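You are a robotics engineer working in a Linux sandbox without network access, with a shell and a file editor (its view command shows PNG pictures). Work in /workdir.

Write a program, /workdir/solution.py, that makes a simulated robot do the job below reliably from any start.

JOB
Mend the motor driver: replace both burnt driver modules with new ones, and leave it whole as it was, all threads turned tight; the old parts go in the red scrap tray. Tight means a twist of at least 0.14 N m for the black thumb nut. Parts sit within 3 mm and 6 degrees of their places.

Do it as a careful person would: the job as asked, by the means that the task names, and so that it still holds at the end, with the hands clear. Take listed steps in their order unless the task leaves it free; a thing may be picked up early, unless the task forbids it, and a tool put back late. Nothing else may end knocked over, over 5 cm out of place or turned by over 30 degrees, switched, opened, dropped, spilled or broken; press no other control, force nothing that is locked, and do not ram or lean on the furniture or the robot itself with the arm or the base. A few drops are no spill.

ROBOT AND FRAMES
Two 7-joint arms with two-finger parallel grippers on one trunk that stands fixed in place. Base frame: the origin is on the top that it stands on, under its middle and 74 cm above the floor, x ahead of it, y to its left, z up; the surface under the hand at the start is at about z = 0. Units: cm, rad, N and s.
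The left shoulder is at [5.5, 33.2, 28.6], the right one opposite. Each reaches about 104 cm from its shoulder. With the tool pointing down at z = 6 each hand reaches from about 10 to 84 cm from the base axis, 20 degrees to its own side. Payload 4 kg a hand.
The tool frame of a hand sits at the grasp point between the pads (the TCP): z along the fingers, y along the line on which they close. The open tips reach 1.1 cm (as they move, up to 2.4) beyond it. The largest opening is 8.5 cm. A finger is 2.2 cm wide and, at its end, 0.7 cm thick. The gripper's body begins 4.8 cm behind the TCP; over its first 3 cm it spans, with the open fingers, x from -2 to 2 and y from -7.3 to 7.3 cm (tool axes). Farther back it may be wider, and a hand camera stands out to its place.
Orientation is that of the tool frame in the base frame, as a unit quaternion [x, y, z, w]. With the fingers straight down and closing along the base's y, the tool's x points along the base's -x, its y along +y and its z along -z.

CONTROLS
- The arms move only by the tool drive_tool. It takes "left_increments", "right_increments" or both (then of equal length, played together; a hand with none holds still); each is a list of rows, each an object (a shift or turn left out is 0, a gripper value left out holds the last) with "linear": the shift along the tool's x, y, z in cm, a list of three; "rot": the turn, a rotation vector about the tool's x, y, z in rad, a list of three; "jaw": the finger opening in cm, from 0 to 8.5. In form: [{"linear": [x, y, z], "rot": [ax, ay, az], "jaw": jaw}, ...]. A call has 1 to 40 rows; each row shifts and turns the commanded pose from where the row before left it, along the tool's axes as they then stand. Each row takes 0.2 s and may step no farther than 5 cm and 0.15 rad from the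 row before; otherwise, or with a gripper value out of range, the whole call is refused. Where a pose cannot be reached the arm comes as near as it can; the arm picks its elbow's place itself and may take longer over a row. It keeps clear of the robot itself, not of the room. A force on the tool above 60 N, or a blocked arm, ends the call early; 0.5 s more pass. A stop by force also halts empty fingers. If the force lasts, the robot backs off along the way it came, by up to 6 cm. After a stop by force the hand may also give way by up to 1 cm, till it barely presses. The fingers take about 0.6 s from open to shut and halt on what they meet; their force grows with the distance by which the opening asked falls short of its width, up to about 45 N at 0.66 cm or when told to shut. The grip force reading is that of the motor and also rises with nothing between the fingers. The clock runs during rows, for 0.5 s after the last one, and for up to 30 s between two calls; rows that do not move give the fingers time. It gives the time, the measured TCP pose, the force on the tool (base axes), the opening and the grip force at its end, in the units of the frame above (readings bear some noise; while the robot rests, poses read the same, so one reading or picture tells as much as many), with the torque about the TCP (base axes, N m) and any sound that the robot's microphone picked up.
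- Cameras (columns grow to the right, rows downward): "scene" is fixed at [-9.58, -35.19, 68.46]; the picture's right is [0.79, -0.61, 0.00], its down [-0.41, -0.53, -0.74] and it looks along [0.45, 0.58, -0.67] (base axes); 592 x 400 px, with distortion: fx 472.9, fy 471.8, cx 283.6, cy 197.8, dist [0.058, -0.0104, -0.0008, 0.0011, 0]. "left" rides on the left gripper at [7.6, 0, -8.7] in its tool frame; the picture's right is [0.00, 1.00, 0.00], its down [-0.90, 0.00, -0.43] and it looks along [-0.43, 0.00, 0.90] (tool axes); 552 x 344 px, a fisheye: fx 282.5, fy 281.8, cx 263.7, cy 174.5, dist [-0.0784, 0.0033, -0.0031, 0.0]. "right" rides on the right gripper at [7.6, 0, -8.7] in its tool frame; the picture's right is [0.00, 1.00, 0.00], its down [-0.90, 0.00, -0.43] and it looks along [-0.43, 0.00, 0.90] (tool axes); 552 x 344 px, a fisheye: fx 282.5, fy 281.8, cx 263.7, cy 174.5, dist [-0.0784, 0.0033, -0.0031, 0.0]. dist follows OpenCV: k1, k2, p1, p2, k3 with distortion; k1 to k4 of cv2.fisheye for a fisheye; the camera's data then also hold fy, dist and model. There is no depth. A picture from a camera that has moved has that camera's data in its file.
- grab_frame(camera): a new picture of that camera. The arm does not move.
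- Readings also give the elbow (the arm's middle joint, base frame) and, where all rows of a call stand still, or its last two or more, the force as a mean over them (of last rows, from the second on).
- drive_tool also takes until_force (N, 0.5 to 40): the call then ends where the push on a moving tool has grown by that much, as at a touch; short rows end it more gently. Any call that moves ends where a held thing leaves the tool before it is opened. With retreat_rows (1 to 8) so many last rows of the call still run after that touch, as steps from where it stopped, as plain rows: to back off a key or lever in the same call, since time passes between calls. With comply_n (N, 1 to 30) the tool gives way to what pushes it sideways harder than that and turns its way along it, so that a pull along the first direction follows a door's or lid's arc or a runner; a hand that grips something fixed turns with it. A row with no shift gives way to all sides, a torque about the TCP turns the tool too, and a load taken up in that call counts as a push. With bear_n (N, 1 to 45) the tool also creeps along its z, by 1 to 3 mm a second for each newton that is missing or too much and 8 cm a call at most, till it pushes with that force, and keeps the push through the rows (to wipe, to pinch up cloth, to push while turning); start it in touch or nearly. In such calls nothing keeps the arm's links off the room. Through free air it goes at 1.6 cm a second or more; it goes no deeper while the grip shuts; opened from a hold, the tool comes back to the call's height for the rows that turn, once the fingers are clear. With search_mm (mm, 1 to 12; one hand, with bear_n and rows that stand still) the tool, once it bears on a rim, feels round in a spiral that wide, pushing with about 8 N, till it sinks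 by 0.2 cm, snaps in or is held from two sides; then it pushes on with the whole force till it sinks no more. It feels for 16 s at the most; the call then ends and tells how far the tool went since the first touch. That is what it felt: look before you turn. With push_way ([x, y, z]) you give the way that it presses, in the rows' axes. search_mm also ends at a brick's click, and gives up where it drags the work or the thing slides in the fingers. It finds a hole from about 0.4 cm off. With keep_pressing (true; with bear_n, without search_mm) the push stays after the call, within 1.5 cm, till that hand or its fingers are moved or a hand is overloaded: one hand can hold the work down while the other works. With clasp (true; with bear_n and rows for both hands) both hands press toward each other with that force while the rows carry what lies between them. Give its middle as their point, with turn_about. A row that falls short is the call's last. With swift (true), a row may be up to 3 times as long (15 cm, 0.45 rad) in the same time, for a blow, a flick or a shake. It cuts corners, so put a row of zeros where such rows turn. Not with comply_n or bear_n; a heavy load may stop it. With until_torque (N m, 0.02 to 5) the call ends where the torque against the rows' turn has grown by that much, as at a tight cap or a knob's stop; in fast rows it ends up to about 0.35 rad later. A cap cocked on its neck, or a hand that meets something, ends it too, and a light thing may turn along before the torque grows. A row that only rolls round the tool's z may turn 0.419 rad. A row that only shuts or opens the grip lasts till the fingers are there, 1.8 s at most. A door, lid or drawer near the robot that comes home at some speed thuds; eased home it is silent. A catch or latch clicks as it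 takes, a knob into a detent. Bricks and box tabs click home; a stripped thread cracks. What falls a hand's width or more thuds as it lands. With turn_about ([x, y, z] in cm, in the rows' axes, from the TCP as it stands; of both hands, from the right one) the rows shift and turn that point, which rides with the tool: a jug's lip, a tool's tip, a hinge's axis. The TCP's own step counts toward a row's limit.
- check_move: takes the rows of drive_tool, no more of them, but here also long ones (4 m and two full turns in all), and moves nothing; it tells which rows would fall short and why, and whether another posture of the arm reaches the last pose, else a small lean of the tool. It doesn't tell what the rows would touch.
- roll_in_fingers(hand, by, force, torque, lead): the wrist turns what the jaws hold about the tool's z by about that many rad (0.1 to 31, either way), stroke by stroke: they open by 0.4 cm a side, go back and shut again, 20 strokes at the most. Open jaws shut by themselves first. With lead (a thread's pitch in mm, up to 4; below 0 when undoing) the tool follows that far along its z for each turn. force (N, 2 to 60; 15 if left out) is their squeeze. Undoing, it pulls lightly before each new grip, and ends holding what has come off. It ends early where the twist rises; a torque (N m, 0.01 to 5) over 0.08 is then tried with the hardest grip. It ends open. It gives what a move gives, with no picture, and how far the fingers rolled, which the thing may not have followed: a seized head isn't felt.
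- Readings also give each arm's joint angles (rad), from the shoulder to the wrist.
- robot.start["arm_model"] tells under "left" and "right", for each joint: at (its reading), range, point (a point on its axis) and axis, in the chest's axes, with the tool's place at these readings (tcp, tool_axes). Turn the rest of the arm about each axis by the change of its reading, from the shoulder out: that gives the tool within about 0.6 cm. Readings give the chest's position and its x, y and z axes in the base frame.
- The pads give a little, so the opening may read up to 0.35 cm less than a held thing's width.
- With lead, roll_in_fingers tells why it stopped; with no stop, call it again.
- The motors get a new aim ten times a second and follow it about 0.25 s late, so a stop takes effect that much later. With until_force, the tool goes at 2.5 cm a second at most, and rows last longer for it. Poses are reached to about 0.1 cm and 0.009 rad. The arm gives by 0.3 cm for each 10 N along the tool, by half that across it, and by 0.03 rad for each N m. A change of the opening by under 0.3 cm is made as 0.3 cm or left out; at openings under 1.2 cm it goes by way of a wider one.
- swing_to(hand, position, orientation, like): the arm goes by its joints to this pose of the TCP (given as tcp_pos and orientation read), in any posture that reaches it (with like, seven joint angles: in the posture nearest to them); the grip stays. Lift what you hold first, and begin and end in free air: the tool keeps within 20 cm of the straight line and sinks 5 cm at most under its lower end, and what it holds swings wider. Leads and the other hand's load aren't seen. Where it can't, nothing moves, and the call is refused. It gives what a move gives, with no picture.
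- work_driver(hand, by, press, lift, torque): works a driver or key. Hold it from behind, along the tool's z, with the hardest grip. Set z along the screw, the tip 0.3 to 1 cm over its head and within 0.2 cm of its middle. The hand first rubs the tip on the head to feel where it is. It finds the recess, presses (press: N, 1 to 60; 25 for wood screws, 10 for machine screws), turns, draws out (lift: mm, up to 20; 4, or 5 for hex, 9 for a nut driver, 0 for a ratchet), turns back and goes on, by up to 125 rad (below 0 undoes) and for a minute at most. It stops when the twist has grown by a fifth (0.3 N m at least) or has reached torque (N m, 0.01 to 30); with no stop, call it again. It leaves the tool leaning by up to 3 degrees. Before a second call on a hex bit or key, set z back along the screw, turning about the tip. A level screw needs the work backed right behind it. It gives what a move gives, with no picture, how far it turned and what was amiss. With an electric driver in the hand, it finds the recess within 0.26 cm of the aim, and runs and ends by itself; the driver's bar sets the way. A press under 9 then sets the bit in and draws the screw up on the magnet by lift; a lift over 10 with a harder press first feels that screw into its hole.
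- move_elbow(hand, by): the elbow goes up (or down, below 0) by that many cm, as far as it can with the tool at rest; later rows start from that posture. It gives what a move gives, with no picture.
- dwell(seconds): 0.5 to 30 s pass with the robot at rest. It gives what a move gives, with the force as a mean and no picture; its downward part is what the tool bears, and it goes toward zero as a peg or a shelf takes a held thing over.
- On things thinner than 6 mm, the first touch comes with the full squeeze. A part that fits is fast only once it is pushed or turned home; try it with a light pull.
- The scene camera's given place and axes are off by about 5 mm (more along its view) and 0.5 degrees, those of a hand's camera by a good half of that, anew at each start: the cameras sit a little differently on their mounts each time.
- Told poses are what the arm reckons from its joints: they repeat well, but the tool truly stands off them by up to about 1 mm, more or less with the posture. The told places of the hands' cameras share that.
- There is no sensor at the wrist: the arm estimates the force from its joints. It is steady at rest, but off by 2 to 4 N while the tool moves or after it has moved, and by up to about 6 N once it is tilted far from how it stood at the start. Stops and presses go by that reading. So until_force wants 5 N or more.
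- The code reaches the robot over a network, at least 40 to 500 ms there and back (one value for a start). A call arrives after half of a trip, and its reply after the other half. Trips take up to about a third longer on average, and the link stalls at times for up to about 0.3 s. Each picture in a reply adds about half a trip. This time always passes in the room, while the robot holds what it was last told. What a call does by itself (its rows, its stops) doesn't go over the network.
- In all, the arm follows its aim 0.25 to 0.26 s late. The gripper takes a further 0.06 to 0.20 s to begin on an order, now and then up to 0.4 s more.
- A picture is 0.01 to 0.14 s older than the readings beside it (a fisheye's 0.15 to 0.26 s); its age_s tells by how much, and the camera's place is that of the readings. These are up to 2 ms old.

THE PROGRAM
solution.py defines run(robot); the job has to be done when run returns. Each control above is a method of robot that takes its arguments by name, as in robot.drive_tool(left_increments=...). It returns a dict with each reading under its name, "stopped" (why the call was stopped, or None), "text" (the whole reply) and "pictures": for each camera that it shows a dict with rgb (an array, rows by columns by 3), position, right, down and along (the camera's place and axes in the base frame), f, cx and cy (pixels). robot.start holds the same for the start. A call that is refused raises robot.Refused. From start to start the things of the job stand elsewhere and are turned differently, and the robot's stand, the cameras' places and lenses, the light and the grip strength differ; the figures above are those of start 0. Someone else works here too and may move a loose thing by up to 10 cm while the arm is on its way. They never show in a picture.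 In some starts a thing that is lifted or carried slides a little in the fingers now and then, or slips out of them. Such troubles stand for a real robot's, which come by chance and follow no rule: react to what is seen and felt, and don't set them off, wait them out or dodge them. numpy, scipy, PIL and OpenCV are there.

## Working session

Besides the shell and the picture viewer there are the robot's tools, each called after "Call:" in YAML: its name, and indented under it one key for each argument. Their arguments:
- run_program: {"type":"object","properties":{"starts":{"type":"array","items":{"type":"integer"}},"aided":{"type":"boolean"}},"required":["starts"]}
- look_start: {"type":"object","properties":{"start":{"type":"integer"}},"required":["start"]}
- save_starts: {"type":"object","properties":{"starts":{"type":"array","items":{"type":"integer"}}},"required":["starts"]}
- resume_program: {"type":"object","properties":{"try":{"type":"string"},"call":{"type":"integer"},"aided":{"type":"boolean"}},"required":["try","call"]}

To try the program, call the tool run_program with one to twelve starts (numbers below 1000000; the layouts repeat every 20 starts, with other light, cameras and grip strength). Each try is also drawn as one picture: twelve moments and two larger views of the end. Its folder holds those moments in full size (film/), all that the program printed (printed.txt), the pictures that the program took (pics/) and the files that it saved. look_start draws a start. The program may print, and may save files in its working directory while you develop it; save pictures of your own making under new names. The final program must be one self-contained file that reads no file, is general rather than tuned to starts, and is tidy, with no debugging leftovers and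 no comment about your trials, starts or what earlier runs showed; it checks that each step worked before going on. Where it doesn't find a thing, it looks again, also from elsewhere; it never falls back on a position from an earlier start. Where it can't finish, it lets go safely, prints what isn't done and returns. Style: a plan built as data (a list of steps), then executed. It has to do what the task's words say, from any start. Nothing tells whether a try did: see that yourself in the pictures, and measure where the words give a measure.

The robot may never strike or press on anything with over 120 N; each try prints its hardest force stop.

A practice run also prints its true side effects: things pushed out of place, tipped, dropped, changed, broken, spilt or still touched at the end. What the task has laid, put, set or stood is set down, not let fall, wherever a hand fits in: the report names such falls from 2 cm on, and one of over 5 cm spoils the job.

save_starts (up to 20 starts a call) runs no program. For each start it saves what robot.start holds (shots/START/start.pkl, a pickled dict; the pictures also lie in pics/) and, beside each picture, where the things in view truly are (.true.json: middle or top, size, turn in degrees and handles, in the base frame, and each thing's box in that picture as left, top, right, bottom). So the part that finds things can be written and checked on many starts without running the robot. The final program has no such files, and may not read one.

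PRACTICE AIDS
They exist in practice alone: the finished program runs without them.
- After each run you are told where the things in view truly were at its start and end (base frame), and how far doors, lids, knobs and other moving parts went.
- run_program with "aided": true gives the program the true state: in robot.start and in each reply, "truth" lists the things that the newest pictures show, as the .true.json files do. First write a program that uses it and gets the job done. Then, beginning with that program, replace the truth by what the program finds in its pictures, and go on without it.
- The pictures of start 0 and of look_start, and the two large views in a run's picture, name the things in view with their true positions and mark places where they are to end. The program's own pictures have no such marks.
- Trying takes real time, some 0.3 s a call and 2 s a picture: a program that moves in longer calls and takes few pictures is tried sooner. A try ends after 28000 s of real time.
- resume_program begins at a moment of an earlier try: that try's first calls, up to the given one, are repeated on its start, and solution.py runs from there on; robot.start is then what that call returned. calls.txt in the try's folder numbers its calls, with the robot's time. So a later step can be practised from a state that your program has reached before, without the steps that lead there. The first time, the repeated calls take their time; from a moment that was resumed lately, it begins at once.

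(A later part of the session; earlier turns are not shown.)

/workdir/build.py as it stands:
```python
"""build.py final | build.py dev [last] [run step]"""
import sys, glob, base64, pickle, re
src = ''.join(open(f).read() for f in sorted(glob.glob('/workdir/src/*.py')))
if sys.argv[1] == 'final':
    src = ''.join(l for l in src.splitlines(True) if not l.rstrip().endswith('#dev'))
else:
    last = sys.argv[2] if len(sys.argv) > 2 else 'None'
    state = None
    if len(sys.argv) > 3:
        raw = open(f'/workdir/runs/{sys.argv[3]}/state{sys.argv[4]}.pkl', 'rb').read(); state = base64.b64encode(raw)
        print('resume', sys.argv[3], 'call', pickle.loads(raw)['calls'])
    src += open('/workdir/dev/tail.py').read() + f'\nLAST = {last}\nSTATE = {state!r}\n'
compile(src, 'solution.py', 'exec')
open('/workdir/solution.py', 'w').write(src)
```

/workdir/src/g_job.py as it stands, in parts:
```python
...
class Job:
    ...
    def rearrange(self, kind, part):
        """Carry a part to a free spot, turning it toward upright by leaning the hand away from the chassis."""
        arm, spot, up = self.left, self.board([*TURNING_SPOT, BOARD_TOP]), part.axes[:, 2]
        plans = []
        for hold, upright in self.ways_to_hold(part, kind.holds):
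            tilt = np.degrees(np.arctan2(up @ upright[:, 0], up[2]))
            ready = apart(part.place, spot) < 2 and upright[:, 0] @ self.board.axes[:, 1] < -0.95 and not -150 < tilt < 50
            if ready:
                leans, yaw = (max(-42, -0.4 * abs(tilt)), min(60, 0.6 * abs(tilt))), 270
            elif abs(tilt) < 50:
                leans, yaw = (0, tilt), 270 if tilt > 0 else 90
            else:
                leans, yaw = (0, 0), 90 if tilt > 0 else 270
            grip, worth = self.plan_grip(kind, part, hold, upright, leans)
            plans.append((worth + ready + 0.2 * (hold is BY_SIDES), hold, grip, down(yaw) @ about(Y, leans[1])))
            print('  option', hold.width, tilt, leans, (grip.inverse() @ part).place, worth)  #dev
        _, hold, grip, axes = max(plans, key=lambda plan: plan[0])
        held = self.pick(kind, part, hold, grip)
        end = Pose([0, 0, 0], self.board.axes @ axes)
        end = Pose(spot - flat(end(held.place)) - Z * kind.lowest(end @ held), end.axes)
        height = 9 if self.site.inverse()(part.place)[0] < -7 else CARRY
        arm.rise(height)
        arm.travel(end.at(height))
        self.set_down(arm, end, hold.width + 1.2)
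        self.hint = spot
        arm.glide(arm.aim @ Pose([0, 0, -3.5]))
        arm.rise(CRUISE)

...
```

```bash
cd /workdir && cat src/c_edges.py src/d_solids.py
```

```text
# ---------------------------------------------------------------- plates, by their edges

# The ways in which a fit may move a thing: rows of (shift, turn) in base axes.
ANY_WAY = np.eye(6)
SLIDE, SLIDE_AND_RISE = ANY_WAY[[0, 1, 5]], ANY_WAY[[0, 1, 2, 5]]


class Edges:
    """For marks on a thing (point, normal): where the image falls most steeply along each normal."""

    def __init__(self, view, image, pose, marks, reach):
        points, normals = (np.array(a, float) for a in zip(*marks))
        offsets = np.arange(-reach, reach + 0.01, 0.02)
        pixels = view.project(pose(points[:, None] + normals[:, None] * offsets[:, None]))
        fall = -np.gradient(cv2.GaussianBlur(view.sample(image, pixels), (0, 0), 2.5, sigmaY=0.01), axis=1)
        best, steepest = fall.argmax(axis=1), fall.max(axis=1)
        inside = ((pixels > 2) & (pixels < np.array(image.shape[::-1]) - 3)).all(axis=(1, 2))
        clear = inside & (best > 0) & (best < len(offsets) - 1) & (steepest > max(0.6, 0.2 * np.median(steepest)))
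        tangent = view.project(pose(points + 0.05 * np.cross(Z, normals))) - view.project(pose(points))
        across = tangent[:, ::-1] * [1, -1]
        across *= 2 * reach / (across * (pixels[:, -1] - pixels[:, 0])).sum(axis=1, keepdims=True)
        self.view, self.points, self.across = view, points[clear], across[clear]
        self.pixels = pixels[np.arange(len(best)), best][clear]
        self.in_sight = max(inside.sum(), len(marks) * 0.7)

    def gaps(self, pose):
        return ((self.view.project(pose(self.points)) - self.pixels) * self.across).sum(axis=1)

    def share(self, pose):
        return (np.abs(self.gaps(pose)) < 0.08).sum() / self.in_sight


def fit_edges(view, image, pose, marks, reaches, free):
    """Move a pose till its marks lie on edges of the image; also gives the share that do."""
    for reach in reaches:
        edges = Edges(view, image, pose, marks, reach)
        step = least_squares(lambda v: np.r_[edges.gaps(pose.nudged(v @ free)), 0.03 * v],
                             np.zeros(len(free)), loss='cauchy', f_scale=reach / 5, max_nfev=15).x
        pose = pose.nudged(step @ free)
    return pose, edges.share(pose)


def spokes(count):
    return [about(Z, 360 * k / count) @ X for k in range(count)]


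class Plate:
    """A plate that sits on the two studs. Its origin is the middle of its top, its y runs along it."""
    HALF_X, HALF_Y = 2.2, 8.6
    name, thickness, top, piled = '', 0, 0, 0   # `top` on the studs, `piled` when set aside

    def rim(self, view, pose):
        """Marks on those sides of the top under which no wall shows."""
        eye = pose.inverse()(view.camera.place)
        marks = [([s * self.HALF_X, y, 0], s * X) for s in (-1, 1) for y in np.linspace(-8, 8, 33)]
        marks += [([x, s * self.HALF_Y, 0], s * Y) for s in (-1, 1) for x in np.linspace(-1.9, 1.9, 20)]
        return [(point, normal) for point, normal in marks if (eye - point) @ normal < 0.3]

    def image(self, view):
        return view.rgb.mean(axis=2)

    def fit(self, view, guess, free, doubt=0.0):
        """Fit the plate, beginning at several places within `doubt` of the guess: its patterns repeat."""
        image, marks = self.image(view), self.marks(view, guess)
        shifts = np.arange(-doubt, doubt + 0.1, 0.25)
        starts = [guess.nudged(np.array([x, y, z, 0, 0, 0])) for x in shifts for y in shifts
                  for z in (shifts[::3] if free[:, 2].any() else [0])]
        starts.sort(key=lambda start: -Edges(view, image, start, marks, 0.25).share(start))
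        return max((fit_edges(view, image, start, marks, (0.34, 0.34, 0.25, 0.16), free) for start in starts[:8]),
                   key=lambda fit: fit[1])

    def spot(self, view, z, cell=0.25):
        """Where on the level z the view looks most like this plate, and how much."""
        plan, corner = view.plan(self.feature(view), z, cell)
        grid = np.dstack(np.meshgrid(*[np.arange(-40, 41) * cell] * 2))
        best = (Pose([0, 0, z]), -np.inf)
        for yaw in range(-90, 90, 3):
            pattern = self.pattern(*np.abs(grid @ about(Z, yaw)[:2, :2]).transpose(2, 0, 1)).astype(np.float32)
            pattern = np.where(pattern > 0, pattern / pattern[pattern > 0].sum(), -pattern / pattern[pattern < 0].sum())
            _, score, _, cells = cv2.minMaxLoc(cv2.matchTemplate(plan, pattern, cv2.TM_CCORR))
            if score > best[1]:
                best = (Pose([*(corner + (np.array(cells) + 40) * cell), z], about(Z, yaw)), score)
        return best


class Guard(Plate):
    name, thickness, top, piled = 'fan guard', 0.9, 7.5, 1.9
    SLOTS = np.arange(-9, 10) * 0.72

    def image(self, view):
        return 2 * view.rgb[..., 0] - view.rgb[..., 2]

    def marks(self, view, pose):
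        return (self.rim(view, pose) + [([s * 1.75, y, 0], -s * X) for y in self.SLOTS for s in (-1, 1)]
                + [([x, y + s * 0.19, 0], -s * Y) for y in self.SLOTS for s in (-1, 1) for x in (-1.1, 0, 1.1)])

    def feature(self, view):
        r, g, b = cv2.split(view.rgb)
        yellow = (r > 70) & (b < 0.55 * g) & (g > 0.55 * r) & (g < 0.95 * r)
        return cv2.morphologyEx(yellow.astype(np.float32), cv2.MORPH_CLOSE, disc(9))

    def pattern(self, x, y):
        return 2 * ((x < 2.3) & (y < 8.7)) - 1 * ((x < 3.8) & (y < 9.7))


class Fan(Plate):
    name, thickness, top, piled = 'fan block', 1.2, 6.6, 3.1

    def marks(self, view, pose):
        return [(y * Y + 0.68 * spoke, spoke) for y in (-4.575, 0, 4.575) for spoke in spokes(20)]

    def feature(self, view):
        return ramp(view.rgb.min(axis=2), 40, 110)

    def pattern(self, x, y):
        from_hub = np.hypot(x, np.minimum(y, np.abs(y - 4.575)))
        return 1 * (from_hub < 0.55) - 1 * ((from_hub > 1) & (x < 2) & (y < 7))


class Sink(Plate):
    name, thickness, top, piled = 'heat sink', 1.8, 5.4, 4.9
    FINS = np.arange(-4, 5) * 0.5275

    def marks(self, view, pose):
        return ([([x + s * 0.1, y, 0], s * X) for x in self.FINS for s in (-1, 1) for y in (-6, -3, 3, 6)]
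                + [([x + 0.26, s * 6.98, 0], -s * Y) for x in self.FINS[:-1] for s in (-1, 1)] * 3 + self.rim(view, pose)[::2])

    def feature(self, view):
        grey = view.rgb.min(axis=2)
        return ramp(cv2.blur(np.abs(grey - cv2.GaussianBlur(grey, (0, 0), 3)), (5, 5)), 4, 16)

    def pattern(self, x, y):
        return 2 * ((x < 2.3) & (y < 7.1)) - 1 * ((x < 3.8) & (y < 8.6))


GUARD, FAN, SINK = Guard(), Fan(), Sink()


def fit_mount(views, poses):
    """The camera's true seat on the hand: the one with which all views agree on the guard's pose."""
    start = Pose([*poses[0].place[:2], GUARD.top], about(Z, poses[0].yaw))
    numbers = np.zeros(9)

    def guard(numbers):
        for view in views:
            view.remount(numbers[:6])
        return start.nudged(numbers[6:] @ SLIDE)

    def gaps(numbers):
        pose = guard(numbers)
        return np.concatenate([seen.gaps(pose) for seen in edges])

    for softness in (0.3, 0.05, 0.03):
        edges = [Edges(view, GUARD.image(view), pose, GUARD.marks(view, pose), 0.2) for view, pose in zip(views, poses)]
        numbers = least_squares(gaps, numbers, loss='soft_l1', f_scale=softness, x_scale='jac').x
        poses = [guard(numbers)] * len(views)
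    return numbers[:6], poses[0], min(seen.share(poses[0]) for seen in edges)


# ---------------------------------------------------------------- small parts, by drawing and comparing

BODY, PALE, DARK, VAGUE = (255, 0, 0), (0, 255, 0), (0, 0, 255), (110, 0, 0)


class Prism:
    """A convex upright solid: an outline between two heights, and how its top and the rest look."""

    def __init__(self, outline, low, high, top, rest):
        n = len(outline)
        self.corners = np.array([[x, y, z] for z in (low, high) for x, y in outline])
        self.faces = [list(range(n, 2 * n)), list(range(n - 1, -1, -1))]
        self.faces += [[i, (i + 1) % n, (i + 1) % n + n, i + n] for i in range(n)]
        self.looks = [top] + [rest] * (n + 1)
        a, b, c = (self.corners[[face[k] for face in self.faces]] for k in range(3))
        self.anchors, self.normals, self.levels = a, np.cross(b - a, c - b), (low, high)


def box(half_x, half_y, low, high, top, rest, y=0.0):
    return Prism([(-half_x, y - half_y), (half_x, y - half_y), (half_x, y + half_y), (-half_x, y + half_y)],
                 low, high, top, rest)


def drum(radius, low, high):
    return Prism([radius * spoke[:2] for spoke in spokes(24)], low, high, BODY, BODY)


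class Window:
    """The part of a view around some points, to compare with drawings of a solid."""
    FINE = 4

    def __init__(self, view, points, radius, looks):
        around = np.reshape(points, (-1, 1, 3)) + radius * np.vstack([view.camera.axes.T[:2], -view.camera.axes.T[:2]])
        pixels = view.project(around).reshape(-1, 2)
        size = np.array(view.rgb.shape[1::-1])
        self.view = view
        self.low = np.clip(pixels.min(axis=0), 0, size - 8).astype(int)
        high = np.clip(pixels.max(axis=0), self.low + 8, size).astype(int)
        self.seen = looks(view.rgb[self.low[1]:high[1], self.low[0]:high[0]])

    def draw(self, solid, poses):
        height, width = self.seen.shape[:2]
        canvas = np.zeros((height * self.FINE, width * self.FINE, 3), np.uint8)
        for pose in poses:
            eye = pose.inverse()(self.view.camera.place)
            for prism in sorted(solid, key=lambda p: -abs(np.clip(eye[2], *p.levels) - eye[2])):
                pixels = (self.view.project(pose(prism.corners)) - self.low + 0.5) * self.FINE - 0.5
                facing = ((eye - prism.anchors) * prism.normals).sum(axis=1) > 0
                for k in np.flatnonzero(facing):
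                    cv2.fillConvexPoly(canvas, np.int32(pixels[prism.faces[k]] * 16), prism.looks[k], shift=4)
        return cv2.GaussianBlur(cv2.resize(canvas, (width, height), interpolation=cv2.INTER_AREA) / 255, (0, 0), 0.8)

    def misses(self, solid, poses):
        """The first look must match both ways; the others only where the drawing has them."""
        drawn = self.draw(solid, poses)
        return np.r_[(drawn[..., 0] - self.seen[..., 0]).ravel(), 0.7 * (drawn[..., 1:] * (1 - self.seen[..., 1:])).ravel()]


def mismatch(windows, solid, poses):
    """How badly the drawings fit: 0 is exact, 1 is no better than drawing nothing."""
    wrong = sum((window.misses(solid, poses) ** 2).sum() for window in windows)
    return wrong / (sum((window.seen[..., 0] ** 2).sum() for window in windows) + 1)


def fit_solid(windows, solid, pose, free, seats=(Pose([0, 0, 0]),), behind=(), rounds=8):
    """Move a pose, with a solid at each of its seats, till the drawings match the windows.

    `behind` holds the poses of like solids that stay where they are."""
    def scene(pose):
        return [*behind, *(pose @ seat for seat in seats)]

    def misses(numbers):
        return np.concatenate([window.misses(solid, scene(pose.nudged(numbers @ free))) for window in windows])

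    lever = 1 + max(np.linalg.norm(seat.place[:2]) for seat in seats)
    probes = np.diag([0.05 if way[:3].any() else 0.05 / lever for way in free])
    for _ in range(rounds):
        slopes = np.array([misses(probe) - misses(-probe) for probe in probes]) / 2
        step = np.linalg.solve(slopes @ slopes.T + 0.01 * np.eye(len(free)), -slopes @ misses(0 * probes[0]))
        pose = pose.nudged(np.clip(step, -4, 4) @ probes @ free)
        if np.abs(step).max() < 0.1:
            break
    return pose, mismatch(windows, solid, scene(pose))


def module_looks(rgb):
    r, g, b = cv2.split(rgb)
    red = ramp((r - np.maximum(g, b)) / (r + 40), 0.05, 0.3) * ramp(r, 50, 90) * (1 - ramp((g - b) / (r + 40), 0.15, 0.3))
    grey = cv2.GaussianBlur(g, (0, 0), 1)
    pale = ramp(grey, 115, 150) * ramp((b - r) / (b + 1), 0.1, 0.22)
    return np.dstack([np.minimum(cv2.morphologyEx(red, cv2.MORPH_CLOSE, disc(5)), 1 - pale), pale,
                      1 - ramp(rgb.max(axis=2), 80, 120)])


def dark_looks(rgb):
    """A dark part is darker than the ground that it lies on, and lacks its colour."""
    ground = np.median(rgb, axis=(0, 1))
    weights = 1 / 3 + 3 * unit(ground - ground.mean())
    body = 1 - ramp(rgb @ weights / (ground @ weights), 0.36, 0.62)
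    return np.dstack([body, np.ones_like(body), np.ones_like(body)])


def red_mask(view):
    return module_looks(view.rgb)[..., 0] > 0.5


def dark_mask(view):
    smooth = cv2.GaussianBlur(view.rgb, (0, 0), 1)
    dark = (smooth.max(axis=2) < 85) & (np.ptp(smooth, axis=2) < 12 + 0.25 * smooth.max(axis=2))
    return cv2.morphologyEx(dark.astype(np.uint8), cv2.MORPH_OPEN, disc(5))


# A way to hold a part: the line on which the fingers close, its width there, the middle and half length
# of the strip that they touch, and how far their tips may pass that middle.
Hold = namedtuple('Hold', 'axis width middle half depth')


class Kind:
    """A kind of small part: its shape, how it looks, how it can lie, and how it can be held."""

    def __init__(self, name, solid, looks, mask, rests, fitting_holds, other_holds=()):
        self.name, self.solid, self.looks, self.mask, self.rests = name, solid, looks, mask, rests
        self.fitting_holds, self.holds = fitting_holds, [*other_holds, *fitting_holds]
        self.corners = np.vstack([prism.corners for prism in solid])

    def lowest(self, pose):
        return pose(self.corners)[:, 2].min()

    def spots(self, view):
        """Where things of this colour and size show, if they lie on the bench."""
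        return [pose.place for pose, length, width, area in view.patches(self.mask(view), 1.6)
                if length < 5.5 and width > 0.7 and area > 1.0]

    def fit(self, views, guess, free, behind=()):
        windows = [Window(view, guess.place, 2.1, self.looks) for view in views]
        return fit_solid(windows, self.solid, guess, free, behind=behind)

    def fit_resting(self, views, place):
        """Find which way the part lies: try each of its ways of resting at each heading."""
        windows, fits = [Window(view, place, 2.4, self.looks) for view in views], []
        for rest in self.rests:
            starts = [Pose(place, about(Z, yaw) @ rest) for yaw in range(0, 360, 20)]
            starts.sort(key=lambda pose: mismatch(windows, self.solid, [pose]))
            fits += [fit_solid(windows, self.solid, pose, SLIDE_AND_RISE) for pose in starts[:4]]
        return min(fits, key=lambda fit: fit[1] * (1 if fit[0].tilt < 10 else 1.3))


def module_solid(plug, pad, pad_sides):
    """A module's origin is the middle of its board; its label points along -y."""
    return [box(0.95, 0.3, -1.08, -0.08, plug, plug), box(1.05, 1.4, -0.08, 0.08, BODY, BODY),
            box(0.63, 0.63, 0.08, 0.55, pad, pad_sides, y=0.2)]


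MODULE_RESTS = [about(X, a) for a in (0, 42, -42, 180)] + [about(Y, a) for a in (84, -84)]
BY_ENDS, BY_SIDES = Hold(Y, 2.8, 0 * Z, 0.9 * X, 0.85), Hold(X, 2.1, 0 * Z, 0.9 * Y, 1.0)
BY_PAD = [Hold(axis, 1.26, np.array([0, 0.2, 0.35]), 0.6 * along, 0.2) for axis, along in ((X, Y), (Y, X))]
NEW = Kind('new module', module_solid(DARK, PALE, VAGUE), module_looks, red_mask, MODULE_RESTS, [BY_ENDS], [BY_SIDES, *BY_PAD])
BURNT = Kind('burnt module', module_solid(BODY, BODY, BODY), dark_looks, dark_mask, MODULE_RESTS, [BY_ENDS, BY_SIDES])
NUT = Kind('nut', [drum(0.55, -0.7, -0.25), drum(0.94, -0.25, 0.62)], dark_looks, dark_mask,
           [about(X, a) for a in (0, 90, 180)], [Hold(spoke, 1.9, 0.2 * Z, 0.3 * Z, 1.0) for spoke in spokes(8)[:4]])


def meeting(eyes, spots):
    """Where two lines of sight come closest, and how close."""
    ways = np.array(spots) - eyes
    reaches = np.linalg.lstsq((ways * [[1], [-1]]).T, eyes[1] - eyes[0], rcond=None)[0]
    first, second = eyes + ways * reaches[:, None]
    return (first + second) / 2, np.linalg.norm(first - second)
```

```bash
cd /workdir && sed -n 235,335p src/g_job.py
```

```text
    def park_right(self):
        self.right.rise(CRUISE)
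        self.right.travel(Pose([30, -50, 19], down(0)), 5, wrist=0)

    def clear_the_way(self):
        x, y, _ = self.site.place
        here = self.right.tool.place
        self.right.travel(Pose([min(here[0], x), here[1], 21], down(0)), -5, wrist=0)
        self.park_right()
        here = self.left.tool.place
        self.left.travel(Pose([min(here[0], x), min(here[1], y + 12), 21], down(180)))

    def calibrate(self):
        """Look at the guard from four sides, to place it and to learn how the camera sits on the hand."""
        views, poses = [], []
        for x, y, z, yaw in ((0, 0, 16, 270), (0, 0, 16, 180), (0, 0, 16, 90), (-1, -16, 20, 180)):
            self.left.travel(self.over(x, y, z, yaw))
            views.append(self.left.look())
            guess, score = GUARD.spot(views[-1], GUARD.top)
            if score < 0.6:
                raise Trouble('the fan guard is out of sight')
            poses.append(GUARD.fit(views[-1], guess, SLIDE_AND_RISE, 0.75)[0])
            self.site = guess.at(0)
        mount, guard, share = fit_mount(views, poses)
        print('mount', mount, guard.place, guard.yaw, share)  #dev
        if share < 0.65:
            raise Trouble('the views of the fan guard do not agree')
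        self.left.mount, self.site, self.board = mount, guard.at(0), guard.at(0)
        self.plates = {plate.name: guard.at(plate.top) for plate in (GUARD, FAN, SINK)}

    # ------------------------------------------------------------ nuts

    def follow_guard(self, view):
        """Place the closed chassis anew by the guard that lies on it."""
        guard, share = GUARD.fit(view, self.site.at(GUARD.top), SLIDE, 0.25)
        print('guard', guard.place, guard.yaw, share)  #dev
        if share > 0.6:
            self.site = guard.at(0)

    def spin(self, pairs, way):
        """Turn a free-running nut by pairs of 2 rad strokes, following its thread."""
        stroke = [{'jaw': 1.0}, *roll_rows(2 * way), {'jaw': 2.7}, *roll_rows(-2 * way), {'linear': [0, 0, 0.025 * way]}]
        for _ in range(pairs):
            self.left.drive(2 * stroke)

    def unscrew(self, end):
        """Undo a nut; ends holding it, and gives its pose in the tool."""
        arm = self.left
        arm.travel(self.over(0, end * STUD_Y, CARRY, 90), -10)
        self.follow_guard(arm.look())
        self.take(arm, self.over(0, end * STUD_Y, 10.15, 90), 3.0, 1.95)
        arm.jaw(2.7)
        self.spin(8, -1)
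        if not any('come off' in arm.roll(by=-15, force=30, lead=-1.0) for _ in range(3)):
            raise Trouble('the nut does not come off')
        self.nuts[end] = self.hint = self.site([0, end * STUD_Y, NUT_STARTED])
        arm.grip(1.9)
        return Pose([0, 0, arm.tool.place[2] - NUT_STARTED - 0.05])

    def take_off_nut(self, end):
        arm, spot = self.left, self.board([*NUT_SPOTS[end], MAT_TOP + 0.7])
        self.others = [place for other, place in self.nuts.items() if other != end]
        held = self.fetch(NUT, self.hint, spot) if end in self.nuts else self.unscrew(end)
        arm.rise(CARRY)
        arm.look()  #dev
        arm.travel(self.over(*NUT_SPOTS[end], CARRY))
        self.set_down(arm, Pose(spot, arm.aim.axes) @ Pose(-held.place), 3.0)
        arm.rise(CRUISE)
        self.nuts[end] = self.find(NUT, spot).place

    def start_nut(self, end):
        """Set a nut on its stud: there it sinks lower than where it stands on the stud's end."""
        arm = self.left
        self.others = [place for other, place in self.nuts.items() if other != end]
        held = self.fetch(NUT, self.hint, self.nuts[end])
        arm.rise(CARRY)
        arm.travel(self.over(0, end * STUD_Y, CARRY), -45)
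        self.follow_guard(arm.look())
        on_end = NUT_STARTED + 0.33 + held.place[2]
        for offset in [0 * X, 0.45 * Y] + FEELING:
            above = self.over(*(end * STUD_Y * Y + offset)[:2], 0) @ Pose(-flat(held.place))
            arm.glide(above.at(on_end + 1.0), 1.0)
            arm.shift(-Z * 1.6, 0.15, until_force=6)
            print('nut down', offset, arm.tool.place[2] - held.place[2])  #dev
            if arm.tool.place[2] < on_end - 0.19:
                arm.jaw(2.7)
                arm.glide(above.at(NUT_STARTED + 1.75))
                del self.nuts[end]
                return
            on_end = max(on_end, arm.tool.place[2])
            arm.shift(Z * 0.6)
        arm.rise(CARRY)
        arm.travel(Pose(self.nuts[end], arm.aim.axes).at(CARRY))
        raise Trouble('the nut does not go onto its stud')

    def twist_felt(self):
        """Turn a little further in small steps; the readings scatter, so their mean is taken."""
        twists = []
        for _ in range(10):
            self.left.drive([{'rot': [0, 0, 0.035]}, {}])
            twists.append(self.left.reading('ft_torque')[2])
```

```bash
cd /workdir && sed -n 335,350p src/g_job.py && python3 - <<'E'
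p='src/g_job.py'
s=open(p).read()
s=s.replace("plans.append((worth + ready + 0.2 * (hold is BY_SIDES), hold,","plans.append((worth * (1.5 if hold is BY_SIDES else 1) + ready, hold,")
open(p,'w').write(s)
E
python3 build.py dev && cp -r src tmp/src_v026
```

```text
            twists.append(self.left.reading('ft_torque')[2])
        print('twists', np.array(twists), np.mean(twists), self.left.width)  #dev
        return np.mean(twists)

    def put_on_nut(self, end):
        arm = self.left
        if end in self.nuts:
            self.start_nut(end)
            if 'twist' not in arm.roll(by=5, force=30, lead=0.8, torque=0.2):
                arm.travel(Pose(arm.tool.place, down(270)), -45, wrist=-0.8)
                self.spin(7, 1)
                arm.jaw(1.0)  #dev
                self.twist_felt()  #dev
        else:
            arm.travel(self.over(0, end * STUD_Y, CARRY, 270), -45, wrist=-0.8)
            self.nuts[end] = self.site([0, end * STUD_Y, NUT_STARTED])
```

Call:
run_program:
  starts: [0,16,9,11,12,17,3,2]
  aided: true

```text
start 0: the program ran to its end; ended at 996 s after 402 calls; force stops 0; side effects: none; picture: runs/026_start0/film.png
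truly, at the start (base frame, cm): heat sink middle [33.5, 17.0, 4.5], turned -90.0 degrees; fan block middle [33.5, 17.0, 6.0], turned -90.0 degrees; yellow fan guard middle [33.5, 17.0, 7.1], turned -90.0 degrees; red driver module middle [28.7, -0.7, 1.8], turned 178.0 degrees; red driver module middle [25.3, -12.8, 0.8], turned 86.0 degrees; black thumb nut middle [33.5, 24.8, 8.2], turned -90.0 degrees; black thumb nut middle [33.5, 9.2, 8.2], turned -90.0 degrees; red scrap tray top [37.0, -1.5, 1.4], turned -90.0 degrees; red scrap tray middle [37.0, -1.5, 2.1], turned -90.0 degrees; driver leaflet middle [59.4, 12.9, 13.3], turned -90.0 degrees; repair fixture board middle [33.5, 19.0, 1.0], turned -90.0 degrees; driver chassis middle [33.5, 17.0, 4.6], turned -90.0 degrees; yellow cloth middle [32.7, -25.8, 2.3], its own corners [[42.0, -24.8, 0.1], [38.1, -31.1, 0.1], [27.2, -29.9, 0.1], [29.7, -16.2, 1.0]], 22% lying open
truly, at the end (base frame, cm): heat sink middle [42.8, 19.0, 4.0], turned -90.0 degrees; fan block middle [42.9, 19.0, 2.5], turned -90.0 degrees; yellow fan guard middle [42.8, 19.0, 1.5], turned -90.0 degrees; red driver module middle [33.5, 21.6, 2.8], turned -90.0 degrees; red driver module middle [33.5, 18.5, 2.8], turned -89.0 degrees; red driver module middle [33.6, 15.6, 2.8], turned -90.0 degrees; red driver module middle [24.1, 10.7, 1.8], turned 0.0 degrees; black thumb nut middle [36.5, 32.0, 1.9], turned -180.0 degrees; black thumb nut middle [40.4, 32.0, 1.9], turned -180.0 degrees; burnt driver module middle [36.9, -3.5, 2.2], turned 90.0 degrees; burnt driver module middle [36.8, 0.8, 2.2], turned 90.0 degrees; red scrap tray top [37.0, -1.5, 1.4], turned -90.0 degrees; driver chassis middle [33.5, 17.1, 4.6], turned -90.0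 degrees; servo box middle [23.5, -51.0, 1.7], turned -87.0 degrees; repair fixture board middle [33.5, 19.0, 1.0], turned -90.0 degrees; red scrap tray middle [37.0, -1.5, 2.1], turned -90.0 degrees
truly, parts that move: brown carton left top flap turns from 90 (shut) to 0 (open) degrees: 0 at the start, 0 to 0 on the way, 0 at the end; brown carton front top flap turns from 90 (shut) to 0 (open) degrees: 0 at the start, 0 to 0 on the way, 0 at the end; brown carton left wall turns from 90 (shut) to 0 (open) degrees: 2 at the start, 2 to 2 on the way, 2 at the end
Trouble with "fit the second new module": the new module was not found
Trouble with "fit the second new module": the grip missed
Trouble with "fit the second new module": the grip missed
Trouble with "fit the second new module": the grip missed
FAILED 12 fit the second new module

start 16: the program ran to its end; ended at 909 s after 367 calls; force stops 0; side effects: none; picture: runs/026_start16/film.png
truly, at the start (base frame, cm): heat sink middle [33.5, 12.0, 4.5], turned -90.0 degrees; fan block middle [33.5, 12.0, 6.0], turned -90.0 degrees; yellow fan guard middle [33.5, 12.0, 7.1], turned -90.0 degrees; red driver module middle [21.6, -5.3, 1.8], turned 178.0 degrees; red driver module middle [21.7, -17.4, 0.8], turned -106.0 degrees; black thumb nut middle [33.5, 19.8, 8.2], turned -90.0 degrees; black thumb nut middle [33.5, 4.2, 8.2], turned -90.0 degrees; red scrap tray top [37.0, -6.5, 1.4], turned -90.0 degrees; red scrap tray middle [37.0, -6.5, 2.1], turned -90.0 degrees; yellow cloth middle [32.7, -30.8, 2.3], its own corners [[42.0, -29.8, 0.1], [38.1, -36.1, 0.1], [27.2, -34.9, 0.1], [29.7, -21.2, 1.0]], 22% lying open; driver chassis middle [33.5, 12.0, 4.6], turned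 -90.0 degrees; repair fixture board middle [33.5, 14.0, 1.0], turned -90.0 degrees; driver leaflet middle [59.7, 7.5, 13.3], turned -86.0 degrees
truly, at the end (base frame, cm): heat sink middle [42.8, 14.0, 4.0], turned -90.0 degrees; fan block middle [42.9, 14.0, 2.5], turned -90.0 degrees; yellow fan guard middle [42.9, 14.0, 1.5], turned -90.0 degrees; red driver module middle [33.6, 16.6, 2.8], turned -90.0 degrees; red driver module middle [33.6, 13.6, 2.8], turned -90.0 degrees; red driver module middle [33.6, 10.6, 2.8], turned -90.0 degrees; red driver module middle [24.4, 5.5, 1.8], turned -180.0 degrees; black thumb nut middle [36.6, 27.0, 1.9], turned 180.0 degrees; black thumb nut middle [40.6, 26.9, 1.9], turned -180.0 degrees; burnt driver module middle [37.0, -8.6, 2.2], turned 90.0 degrees; burnt driver module middle [37.0, -4.6, 2.2], turned 90.0 degrees; red scrap tray top [37.0, -6.5, 1.4], turned -90.0 degrees; driver chassis middle [33.6, 12.1, 4.6], turned -90.0 degrees; servo box middle [23.5, -56.0, 1.7], turned -87.0 degrees; red scrap tray middle [37.0, -6.5, 2.1], turned -90.0 degrees; repair fixture board middle [33.5, 14.0, 1.0], turned -90.0 degrees
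truly, parts that move: brown carton left top flap turns from 90 (shut) to 0 (open) degrees: 0 at the start, 0 to 0 on the way, 0 at the end
Trouble with "fit the second new module": the new module is no longer where it was
Trouble with "fit the second new module": the grip missed
Trouble with "fit the second new module": the grip missed
Trouble with "fit the second new module": the grip missed
FAILED 12 fit the second new module

start 9: the program ran to its end; ended at 696 s after 330 calls; force stops 0; side effects: none; picture: runs/026_start9/film.png
truly, at the start (base frame, cm): heat sink middle [28.5, 2.0, 4.5], turned -90.0 degrees; fan block middle [28.5, 2.0, 6.0], turned -90.0 degrees; yellow fan guard middle [28.5, 2.0, 7.1], turned -90.0 degrees; red driver module middle [13.3, -15.0, 0.8], turned -76.0 degrees; red driver module middle [14.6, -22.2, 0.8], turned -39.0 degrees; black thumb nut middle [28.5, 9.8, 8.2], turned -90.0 degrees; black thumb nut middle [28.5, -5.8, 8.2], turned -90.0 degrees; red scrap tray top [32.0, -16.5, 1.4], turned -90.0 degrees; driver leaflet middle [54.7, -1.8, 13.3], turned -89.0 degrees; driver chassis middle [28.5, 2.0, 4.6], turned -90.0 degrees; repair fixture board middle [28.5, 4.0, 1.0], turned -90.0 degrees; red scrap tray middle [32.0, -16.5, 2.1], turned -90.0 degrees; yellow cloth middle [27.7, -40.8, 2.3], its own corners [[37.1, -39.8, 0.1], [33.1, -46.1, 0.1], [22.2, -44.9, 0.1], [24.7, -31.2, 1.0]], 22% lying open
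truly, at the end (base frame, cm): heat sink middle [37.9, 4.0, 4.0], turned -90.0 degrees; fan block middle [37.8, 3.9, 2.5], turned -90.0 degrees; yellow fan guard middle [37.9, 4.0, 1.5], turned -90.0 degrees; red driver module middle [28.4, 6.5, 2.8], turned -90.0 degrees; red driver module middle [28.4, 3.5, 2.8], turned -90.0 degrees; red driver module middle [28.4, 0.5, 2.8], turned -89.0 degrees; red driver module middle [14.6, -22.2, 0.8], turned -39.0 degrees; black thumb nut middle [31.5, 17.0, 1.9], turned 180.0 degrees; black thumb nut middle [35.5, 16.9, 1.9], turned -179.0 degrees; burnt driver module middle [31.9, -18.5, 2.2], turned 90.0 degrees; burnt driver module middle [32.2, -14.2, 2.2], turned 90.0 degrees; red scrap tray top [32.0, -16.5, 1.4], turned -90.0 degrees; yellow cloth middle [27.7, -40.8, 2.3], its own corners [[37.1, -39.8, 0.1], [33.1, -46.1, 0.1], [22.2, -44.9, 0.1], [24.7, -31.2, 1.0]], 22% lying open; red scrap tray middle [32.0, -16.5, 2.1], turned -90.0 degrees; servo box middle [18.5, -66.0, 1.7], turned -87.0 degrees; driver chassis middle [28.4, 2.0, 4.6], turned -90.0 degrees
Trouble with "fit the second new module": the left hand was stopped on its way to [ 18. -28.  12.]
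Trouble with "fit the second new module": the left hand was stopped on its way to [ 18. -28.  12.]
Trouble with "fit the second new module": the left hand was stopped on its way to [ 18. -28.  12.]
Trouble with "fit the second new module": the left hand was stopped on its way to [ 18. -28.  12.]
FAILED 12 fit the second new module

start 11: the program ran to its end; ended at 1562 s after 672 calls; force stops 0; side effects: none; picture: runs/026_start11/film.png
truly, at the start (base frame, cm): heat sink middle [33.5, 12.0, 4.5], turned -90.0 degrees; fan block middle [33.5, 12.0, 6.0], turned -90.0 degrees; yellow fan guard middle [33.5, 12.0, 7.1], turned -90.0 degrees; red driver module middle [20.3, -1.9, 0.8], turned -46.0 degrees; red driver module middle [21.9, -11.4, 1.8], turned -43.0 degrees; black thumb nut middle [33.5, 19.8, 8.2], turned -90.0 degrees; black thumb nut middle [33.5, 4.2, 8.2], turned -90.0 degrees; red scrap tray top [37.0, -6.5, 1.4], turned -90.0 degrees; red scrap tray middle [37.0, -6.5, 2.1], turned -90.0 degrees; yellow cloth middle [32.7, -30.8, 2.3], its own corners [[42.0, -29.8, 0.1], [38.1, -36.1, 0.1], [27.2, -34.9, 0.1], [29.7, -21.2, 1.0]], 22% lying open; driver chassis middle [33.5, 12.0, 4.6], turned -90.0 degrees; repair fixture board middle [33.5, 14.0, 1.0], turned -90.0 degrees; driver leaflet middle [58.7, 20.6, 13.3], turned -92.0 degrees
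truly, at the end (base frame, cm): heat sink middle [33.6, 12.1, 4.5], turned -90.0 degrees; fan block middle [33.5, 12.1, 6.0], turned -90.0 degrees; yellow fan guard middle [33.5, 12.1, 7.1], turned -90.0 degrees; black thumb nut middle [33.5, 19.9, 8.2], turned 139.0 degrees; black thumb nut middle [33.5, 4.3, 8.2], turned 85.0 degrees; burnt driver module middle [36.9, -8.6, 2.2], turned 90.0 degrees; burnt driver module middle [36.7, -4.2, 2.2], turned 90.0 degrees; red scrap tray top [37.0, -6.5, 1.4], turned -90.0 degrees; driver chassis middle [33.5, 12.1, 4.6], turned -90.0 degrees; repair fixture board middle [33.5, 14.0, 1.0], turned -90.0 degrees; servo box middle [23.5, -56.0, 1.7], turned -87.0 degrees; yellow cloth middle [32.7, -30.8, 2.3], its own corners [[42.0, -29.8, 0.1], [38.1, -36.1, 0.1], [27.2, -34.9, 0.1], [29.7, -21.2, 1.0]], 22% lying open; driver leaflet middle [58.7, 20.6, 13.3], turned -92.0 degrees; logger box middle [7.5, -56.0, 2.0], turned -87.0 degrees; screen box middle [29.5, -73.0, 1.5], turned -87.0 degrees; red scrap tray middle [37.0, -6.5, 2.1], turned -90.0 degrees
truly, parts that move: brown carton left top flap turns from 90 (shut) to 0 (open) degrees: 0 at the start, 0 to 0 on the way, 0 at the end
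Trouble with "fit the second new module": the new module is no longer where it was
Trouble with "fit the second new module": the new module is no longer where it was
Trouble with "screw on the left nut": the nut is no longer where it was
Trouble with "screw on the left nut": the nut is no longer where it was
Trouble with "screw on the right nut": the nut is no longer where it was
Trouble with "screw on the right nut": the nut is no longer where it was
Trouble with "screw on the right nut": the nut did not get tight
ALL DONE

start 12: the program ran to its end; ended at 929 s after 386 calls; force stops 0; side effects: none; picture: runs/026_start12/film.png
truly, at the start (base frame, cm): heat sink middle [33.5, 12.0, 4.5], turned -90.0 degrees; fan block middle [33.5, 12.0, 6.0], turned -90.0 degrees; yellow fan guard middle [33.5, 12.0, 7.1], turned -90.0 degrees; red driver module middle [21.7, -1.6, 1.8], turned -90.0 degrees; red driver module middle [20.2, -10.8, 0.8], turned 87.0 degrees; black thumb nut middle [33.5, 19.8, 8.2], turned -90.0 degrees; black thumb nut middle [33.5, 4.2, 8.2], turned -90.0 degrees; red scrap tray top [37.0, -6.5, 1.4], turned -90.0 degrees; red scrap tray middle [37.0, -6.5, 2.1], turned -90.0 degrees; driver leaflet middle [57.6, 10.4, 13.3], turned -92.0 degrees; repair fixture board middle [33.5, 14.0, 1.0], turned -90.0 degrees; driver chassis middle [33.5, 12.0, 4.6], turned -90.0 degrees; yellow cloth middle [32.7, -30.8, 2.3], its own corners [[42.0, -29.8, 0.1], [38.1, -36.1, 0.1], [27.2, -34.9, 0.1], [29.7, -21.2, 1.0]], 22% lying open
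truly, at the end (base frame, cm): heat sink middle [33.5, 12.0, 4.5], turned -90.0 degrees; fan block middle [33.5, 12.0, 6.0], turned -90.0 degrees; yellow fan guard middle [33.5, 12.0, 7.1], turned -90.0 degrees; red driver module middle [21.7, -1.6, 1.8], turned -89.0 degrees; red driver module middle [20.2, -10.8, 0.8], turned 87.0 degrees; black thumb nut middle [36.5, 27.0, 1.9], turned -180.0 degrees; black thumb nut middle [40.5, 27.0, 1.9], turned -180.0 degrees; red scrap tray top [37.0, -6.5, 1.4], turned -90.0 degrees; servo box middle [23.5, -56.0, 1.7], turned -87.0 degrees; repair fixture board middle [33.5, 14.0, 1.0], turned -90.0 degrees; driver chassis middle [33.5, 12.0, 4.6], turned -90.0 degrees; yellow cloth middle [32.7, -30.8, 2.3], its own corners [[42.0, -29.8, 0.1], [38.1, -36.1, 0.1], [27.2, -34.9, 0.1], [29.7, -21.2, 1.0]], 22% lying open; logger box middle [7.5, -56.0, 2.0], turned -87.0 degrees; screen box middle [29.5, -73.0, 1.5], turned -87.0 degrees; brown carton left top flap middle [19.5, -72.0, 0.8], turned to 0.0 degrees (shut 90.0, open 0.0); carton leaflet middle [54.4, -70.0, 13.3], turned -90.0 degrees
truly, parts that move: brown carton left top flap turns from 90 (shut) to 0 (open) degrees: 0 at the start, 0 to 0 on the way, 0 at the end; brown carton front top flap turns from 90 (shut) to 0 (open) degrees: 0 at the start, 0 to 0 on the way, 0 at the end; brown carton left wall turns from 90 (shut) to 0 (open) degrees: 2 at the start, 2 to 2 on the way, 2 at the end
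Trouble with "take off the left nut": the nut was not found
Trouble with "take off the left nut": the nut was not found
Trouble with "take off the left nut": the nut was not found
Trouble with "take off the left nut": the nut was not found
FAILED 4 take off the left nut

start 17: the program ran to its end; ended at 1157 s after 511 calls; force stops 0; side effects: none; picture: runs/026_start17/film.png
truly, at the start (base frame, cm): heat sink middle [33.5, 17.0, 4.5], turned -90.0 degrees; fan block middle [33.5, 17.0, 6.0], turned -90.0 degrees; yellow fan guard middle [33.5, 17.0, 7.1], turned -90.0 degrees; red driver module middle [20.2, 7.5, 0.8], turned 90.0 degrees; red driver module middle [20.4, -2.9, 0.8], turned -101.0 degrees; black thumb nut middle [33.5, 24.8, 8.2], turned -90.0 degrees; black thumb nut middle [33.5, 9.2, 8.2], turned -90.0 degrees; red scrap tray top [37.0, -1.5, 1.4], turned -90.0 degrees; red scrap tray middle [37.0, -1.5, 2.1], turned -90.0 degrees; driver chassis middle [33.5, 17.0, 4.6], turned -90.0 degrees; repair fixture board middle [33.5, 19.0, 1.0], turned -90.0 degrees; yellow cloth middle [32.7, -25.8, 2.3], its own corners [[42.0, -24.8, 0.1], [38.1, -31.1, 0.1], [27.2, -29.9, 0.1], [29.7, -16.2, 1.0]], 22% lying open; driver leaflet middle [61.9, 20.5, 13.3], turned -93.0 degrees
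truly, at the end (base frame, cm): heat sink middle [33.6, 17.1, 4.5], turned -90.0 degrees; fan block middle [33.6, 17.2, 6.0], turned -90.0 degrees; yellow fan guard middle [33.6, 17.1, 7.1], turned -90.0 degrees; black thumb nut middle [36.5, 32.1, 1.9], turned -179.0 degrees; black thumb nut middle [40.5, 32.0, 1.9], turned -180.0 degrees; burnt driver module middle [37.0, -3.5, 2.2], turned 91.0 degrees; burnt driver module middle [37.2, 0.4, 2.2], turned 90.0 degrees; red scrap tray top [37.0, -1.5, 1.4], turned -90.0 degrees; driver chassis middle [33.6, 17.1, 4.6], turned -90.0 degrees; repair fixture board middle [33.5, 19.0, 1.0], turned -90.0 degrees; servo box middle [23.5, -51.0, 1.7], turned -87.0 degrees; driver leaflet middle [61.9, 20.5, 13.3], turned -93.0 degrees; screen box middle [29.5, -68.0, 1.5], turned -87.0 degrees; red scrap tray middle [37.0, -1.5, 2.1], turned -90.0 degrees; brown carton left top flap middle [19.5, -67.0, 0.8], turned to 0.0 degrees (shut 90.0, open 0.0); logger box middle [7.5, -51.0, 2.0], turned -87.0 degrees
truly, parts that move: brown carton left top flap turns from 90 (shut) to 0 (open) degrees: 0 at the start, 0 to 0 on the way, 0 at the end; brown carton front top flap turns from 90 (shut) to 0 (open) degrees: 0 at the start, 0 to 0 on the way, 0 at the end; brown carton left wall turns from 90 (shut) to 0 (open) degrees: 2 at the start, 2 to 2 on the way, 2 at the end
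Trouble with "screw on the left nut": the nut is no longer where it was
Trouble with "screw on the left nut": the nut is no longer where it was
Trouble with "screw on the left nut": the nut is no longer where it was
Trouble with "screw on the left nut": the nut was not found
FAILED 16 screw on the left nut

start 3: the program ran to its end; ended at 1219 s after 502 calls; force stops 0; side effects: none; picture: runs/026_start3/film.png
truly, at the start (base frame, cm): heat sink middle [28.5, 17.0, 4.5], turned -90.0 degrees; fan block middle [28.5, 17.0, 6.0], turned -90.0 degrees; yellow fan guard middle [28.5, 17.0, 7.1], turned -90.0 degrees; red driver module middle [19.2, 3.2, 1.8], turned -79.0 degrees; red driver module middle [19.0, -12.3, 0.8], turned -140.0 degrees; black thumb nut middle [28.5, 24.8, 8.2], turned -90.0 degrees; black thumb nut middle [28.5, 9.2, 8.2], turned -90.0 degrees; red scrap tray top [30.6, 1.8, 1.4], turned 180.0 degrees; red scrap tray middle [30.6, 1.8, 2.1], turned 180.0 degrees; driver leaflet middle [54.5, 18.5, 13.3], turned -86.0 degrees; yellow cloth middle [27.7, -25.8, 2.3], its own corners [[37.0, -24.8, 0.1], [33.1, -31.1, 0.1], [22.2, -29.9, 0.1], [24.7, -16.2, 1.0]], 22% lying open; driver chassis middle [28.5, 17.0, 4.6], turned -90.0 degrees; repair fixture board middle [28.5, 19.0, 1.0], turned -90.0 degrees
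truly, at the end (base frame, cm): heat sink middle [28.6, 17.0, 4.5], turned -91.0 degrees; fan block middle [28.5, 17.0, 6.0], turned -91.0 degrees; yellow fan guard middle [28.6, 17.0, 7.1], turned -91.0 degrees; black thumb nut middle [28.6, 24.9, 8.2], turned 145.0 degrees; black thumb nut middle [35.5, 32.2, 1.9], turned -179.0 degrees; burnt driver module middle [32.6, 1.9, 2.2], turned -180.0 degrees; burnt driver module middle [28.8, 1.8, 2.2], turned 0.0 degrees; red scrap tray top [30.6, 1.8, 1.4], turned 180.0 degrees; repair fixture board middle [28.5, 19.0, 1.0], turned -90.0 degrees; driver chassis middle [28.5, 17.1, 4.6], turned -91.0 degrees; servo box middle [18.5, -51.0, 1.7], turned -87.0 degrees; driver leaflet middle [54.5, 18.5, 13.3], turned -86.0 degrees; screen box middle [24.5, -68.0, 1.5], turned -87.0 degrees; carton leaflet middle [49.4, -65.0, 13.3], turned -90.0 degrees; brown carton left top flap middle [14.5, -67.0, 0.8], turned to 0.0 degrees (shut 90.0, open 0.0); yellow cloth middle [27.7, -25.8, 2.3], its own corners [[37.0, -24.8, 0.1], [33.1, -31.1, 0.1], [22.2, -29.9, 0.1], [24.7, -16.2, 1.0]], 22% lying open
truly, parts that move: brown carton left top flap turns from 90 (shut) to 0 (open) degrees: 0 at the start, 0 to 0 on the way, 0 at the end
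Trouble with "screw on the left nut": the nut is no longer where it was
Trouble with "screw on the right nut": the nut is no longer where it was
Trouble with "screw on the right nut": the nut is no longer where it was
Trouble with "screw on the right nut": the nut is no longer where it was
Trouble with "screw on the right nut": the nut is no longer where it was
FAILED 17 screw on the right nut

start 2: the program ran to its end; ended at 901 s after 335 calls; force stops 0; side effects: none; picture: runs/026_start2/film.png
truly, at the start (base frame, cm): heat sink middle [33.5, 7.0, 4.5], turned -90.0 degrees; fan block middle [33.5, 7.0, 6.0], turned -90.0 degrees; yellow fan guard middle [33.5, 7.0, 7.1], turned -90.0 degrees; red driver module middle [29.2, -6.6, 1.8], turned 137.0 degrees; red driver module middle [24.4, -12.1, 1.8], turned 139.0 degrees; black thumb nut middle [33.5, 14.8, 8.2], turned -90.0 degrees; black thumb nut middle [33.5, -0.8, 8.2], turned -90.0 degrees; red scrap tray top [37.0, -11.5, 1.4], turned -90.0 degrees; red scrap tray middle [37.0, -11.5, 2.1], turned -90.0 degrees; yellow cloth middle [32.7, -35.8, 2.3], its own corners [[42.0, -34.8, 0.1], [38.1, -41.1, 0.1], [27.2, -39.9, 0.1], [29.7, -26.2, 1.0]], 22% lying open; driver chassis middle [33.5, 7.0, 4.6], turned -90.0 degrees; driver leaflet middle [58.7, 11.2, 13.3], turned -89.0 degrees; repair fixture board middle [33.5, 9.0, 1.0], turned -90.0 degrees
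truly, at the end (base frame, cm): heat sink middle [33.5, 7.0, 4.5], turned -90.0 degrees; fan block middle [33.5, 7.0, 6.0], turned -90.0 degrees; yellow fan guard middle [33.5, 7.0, 7.1], turned -90.0 degrees; red driver module middle [29.2, -6.6, 1.8], turned 137.0 degrees; red driver module middle [24.4, -12.1, 1.8], turned 139.0 degrees; black thumb nut middle [36.5, 22.2, 1.9], turned -180.0 degrees; black thumb nut middle [40.4, 22.1, 1.9], turned -179.0 degrees; red scrap tray top [37.0, -11.5, 1.4], turned -90.0 degrees; servo box middle [23.5, -61.0, 1.7], turned -87.0 degrees; yellow cloth middle [32.7, -35.8, 2.3], its own corners [[42.0, -34.8, 0.1], [38.1, -41.1, 0.1], [27.2, -39.9, 0.1], [29.7, -26.2, 1.0]], 22% lying open; red scrap tray middle [37.0, -11.5, 2.1], turned -90.0 degrees; logger box middle [7.5, -61.0, 2.0], turned -87.0 degrees; screen box middle [29.5, -78.0, 1.5], turned -87.0 degrees; brown carton left top flap middle [19.5, -77.0, 0.8], turned to 0.0 degrees (shut 90.0, open 0.0); carton leaflet middle [54.4, -75.0, 13.3], turned -90.0 degrees; brown carton front top flap middle [19.9, -80.5, 0.2], turned to 0.0 degrees (shut 90.0, open 0.0)
truly, parts that move: brown carton left top flap turns from 90 (shut) to 0 (open) degrees: 0 at the start, 0 to 0 on the way, 0 at the end; brown carton front top flap turns from 90 (shut) to 0 (open) degrees: 0 at the start, 0 to 0 on the way, 0 at the end
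Trouble with "take off the left nut": the nut was not found
Trouble with "take off the left nut": the nut was not found
Trouble with "take off the left nut": the nut was not found
Trouble with "take off the left nut": the left hand was stopped on its way to [ 11. -31.  12.]
FAILED 4 take off the left nut
```

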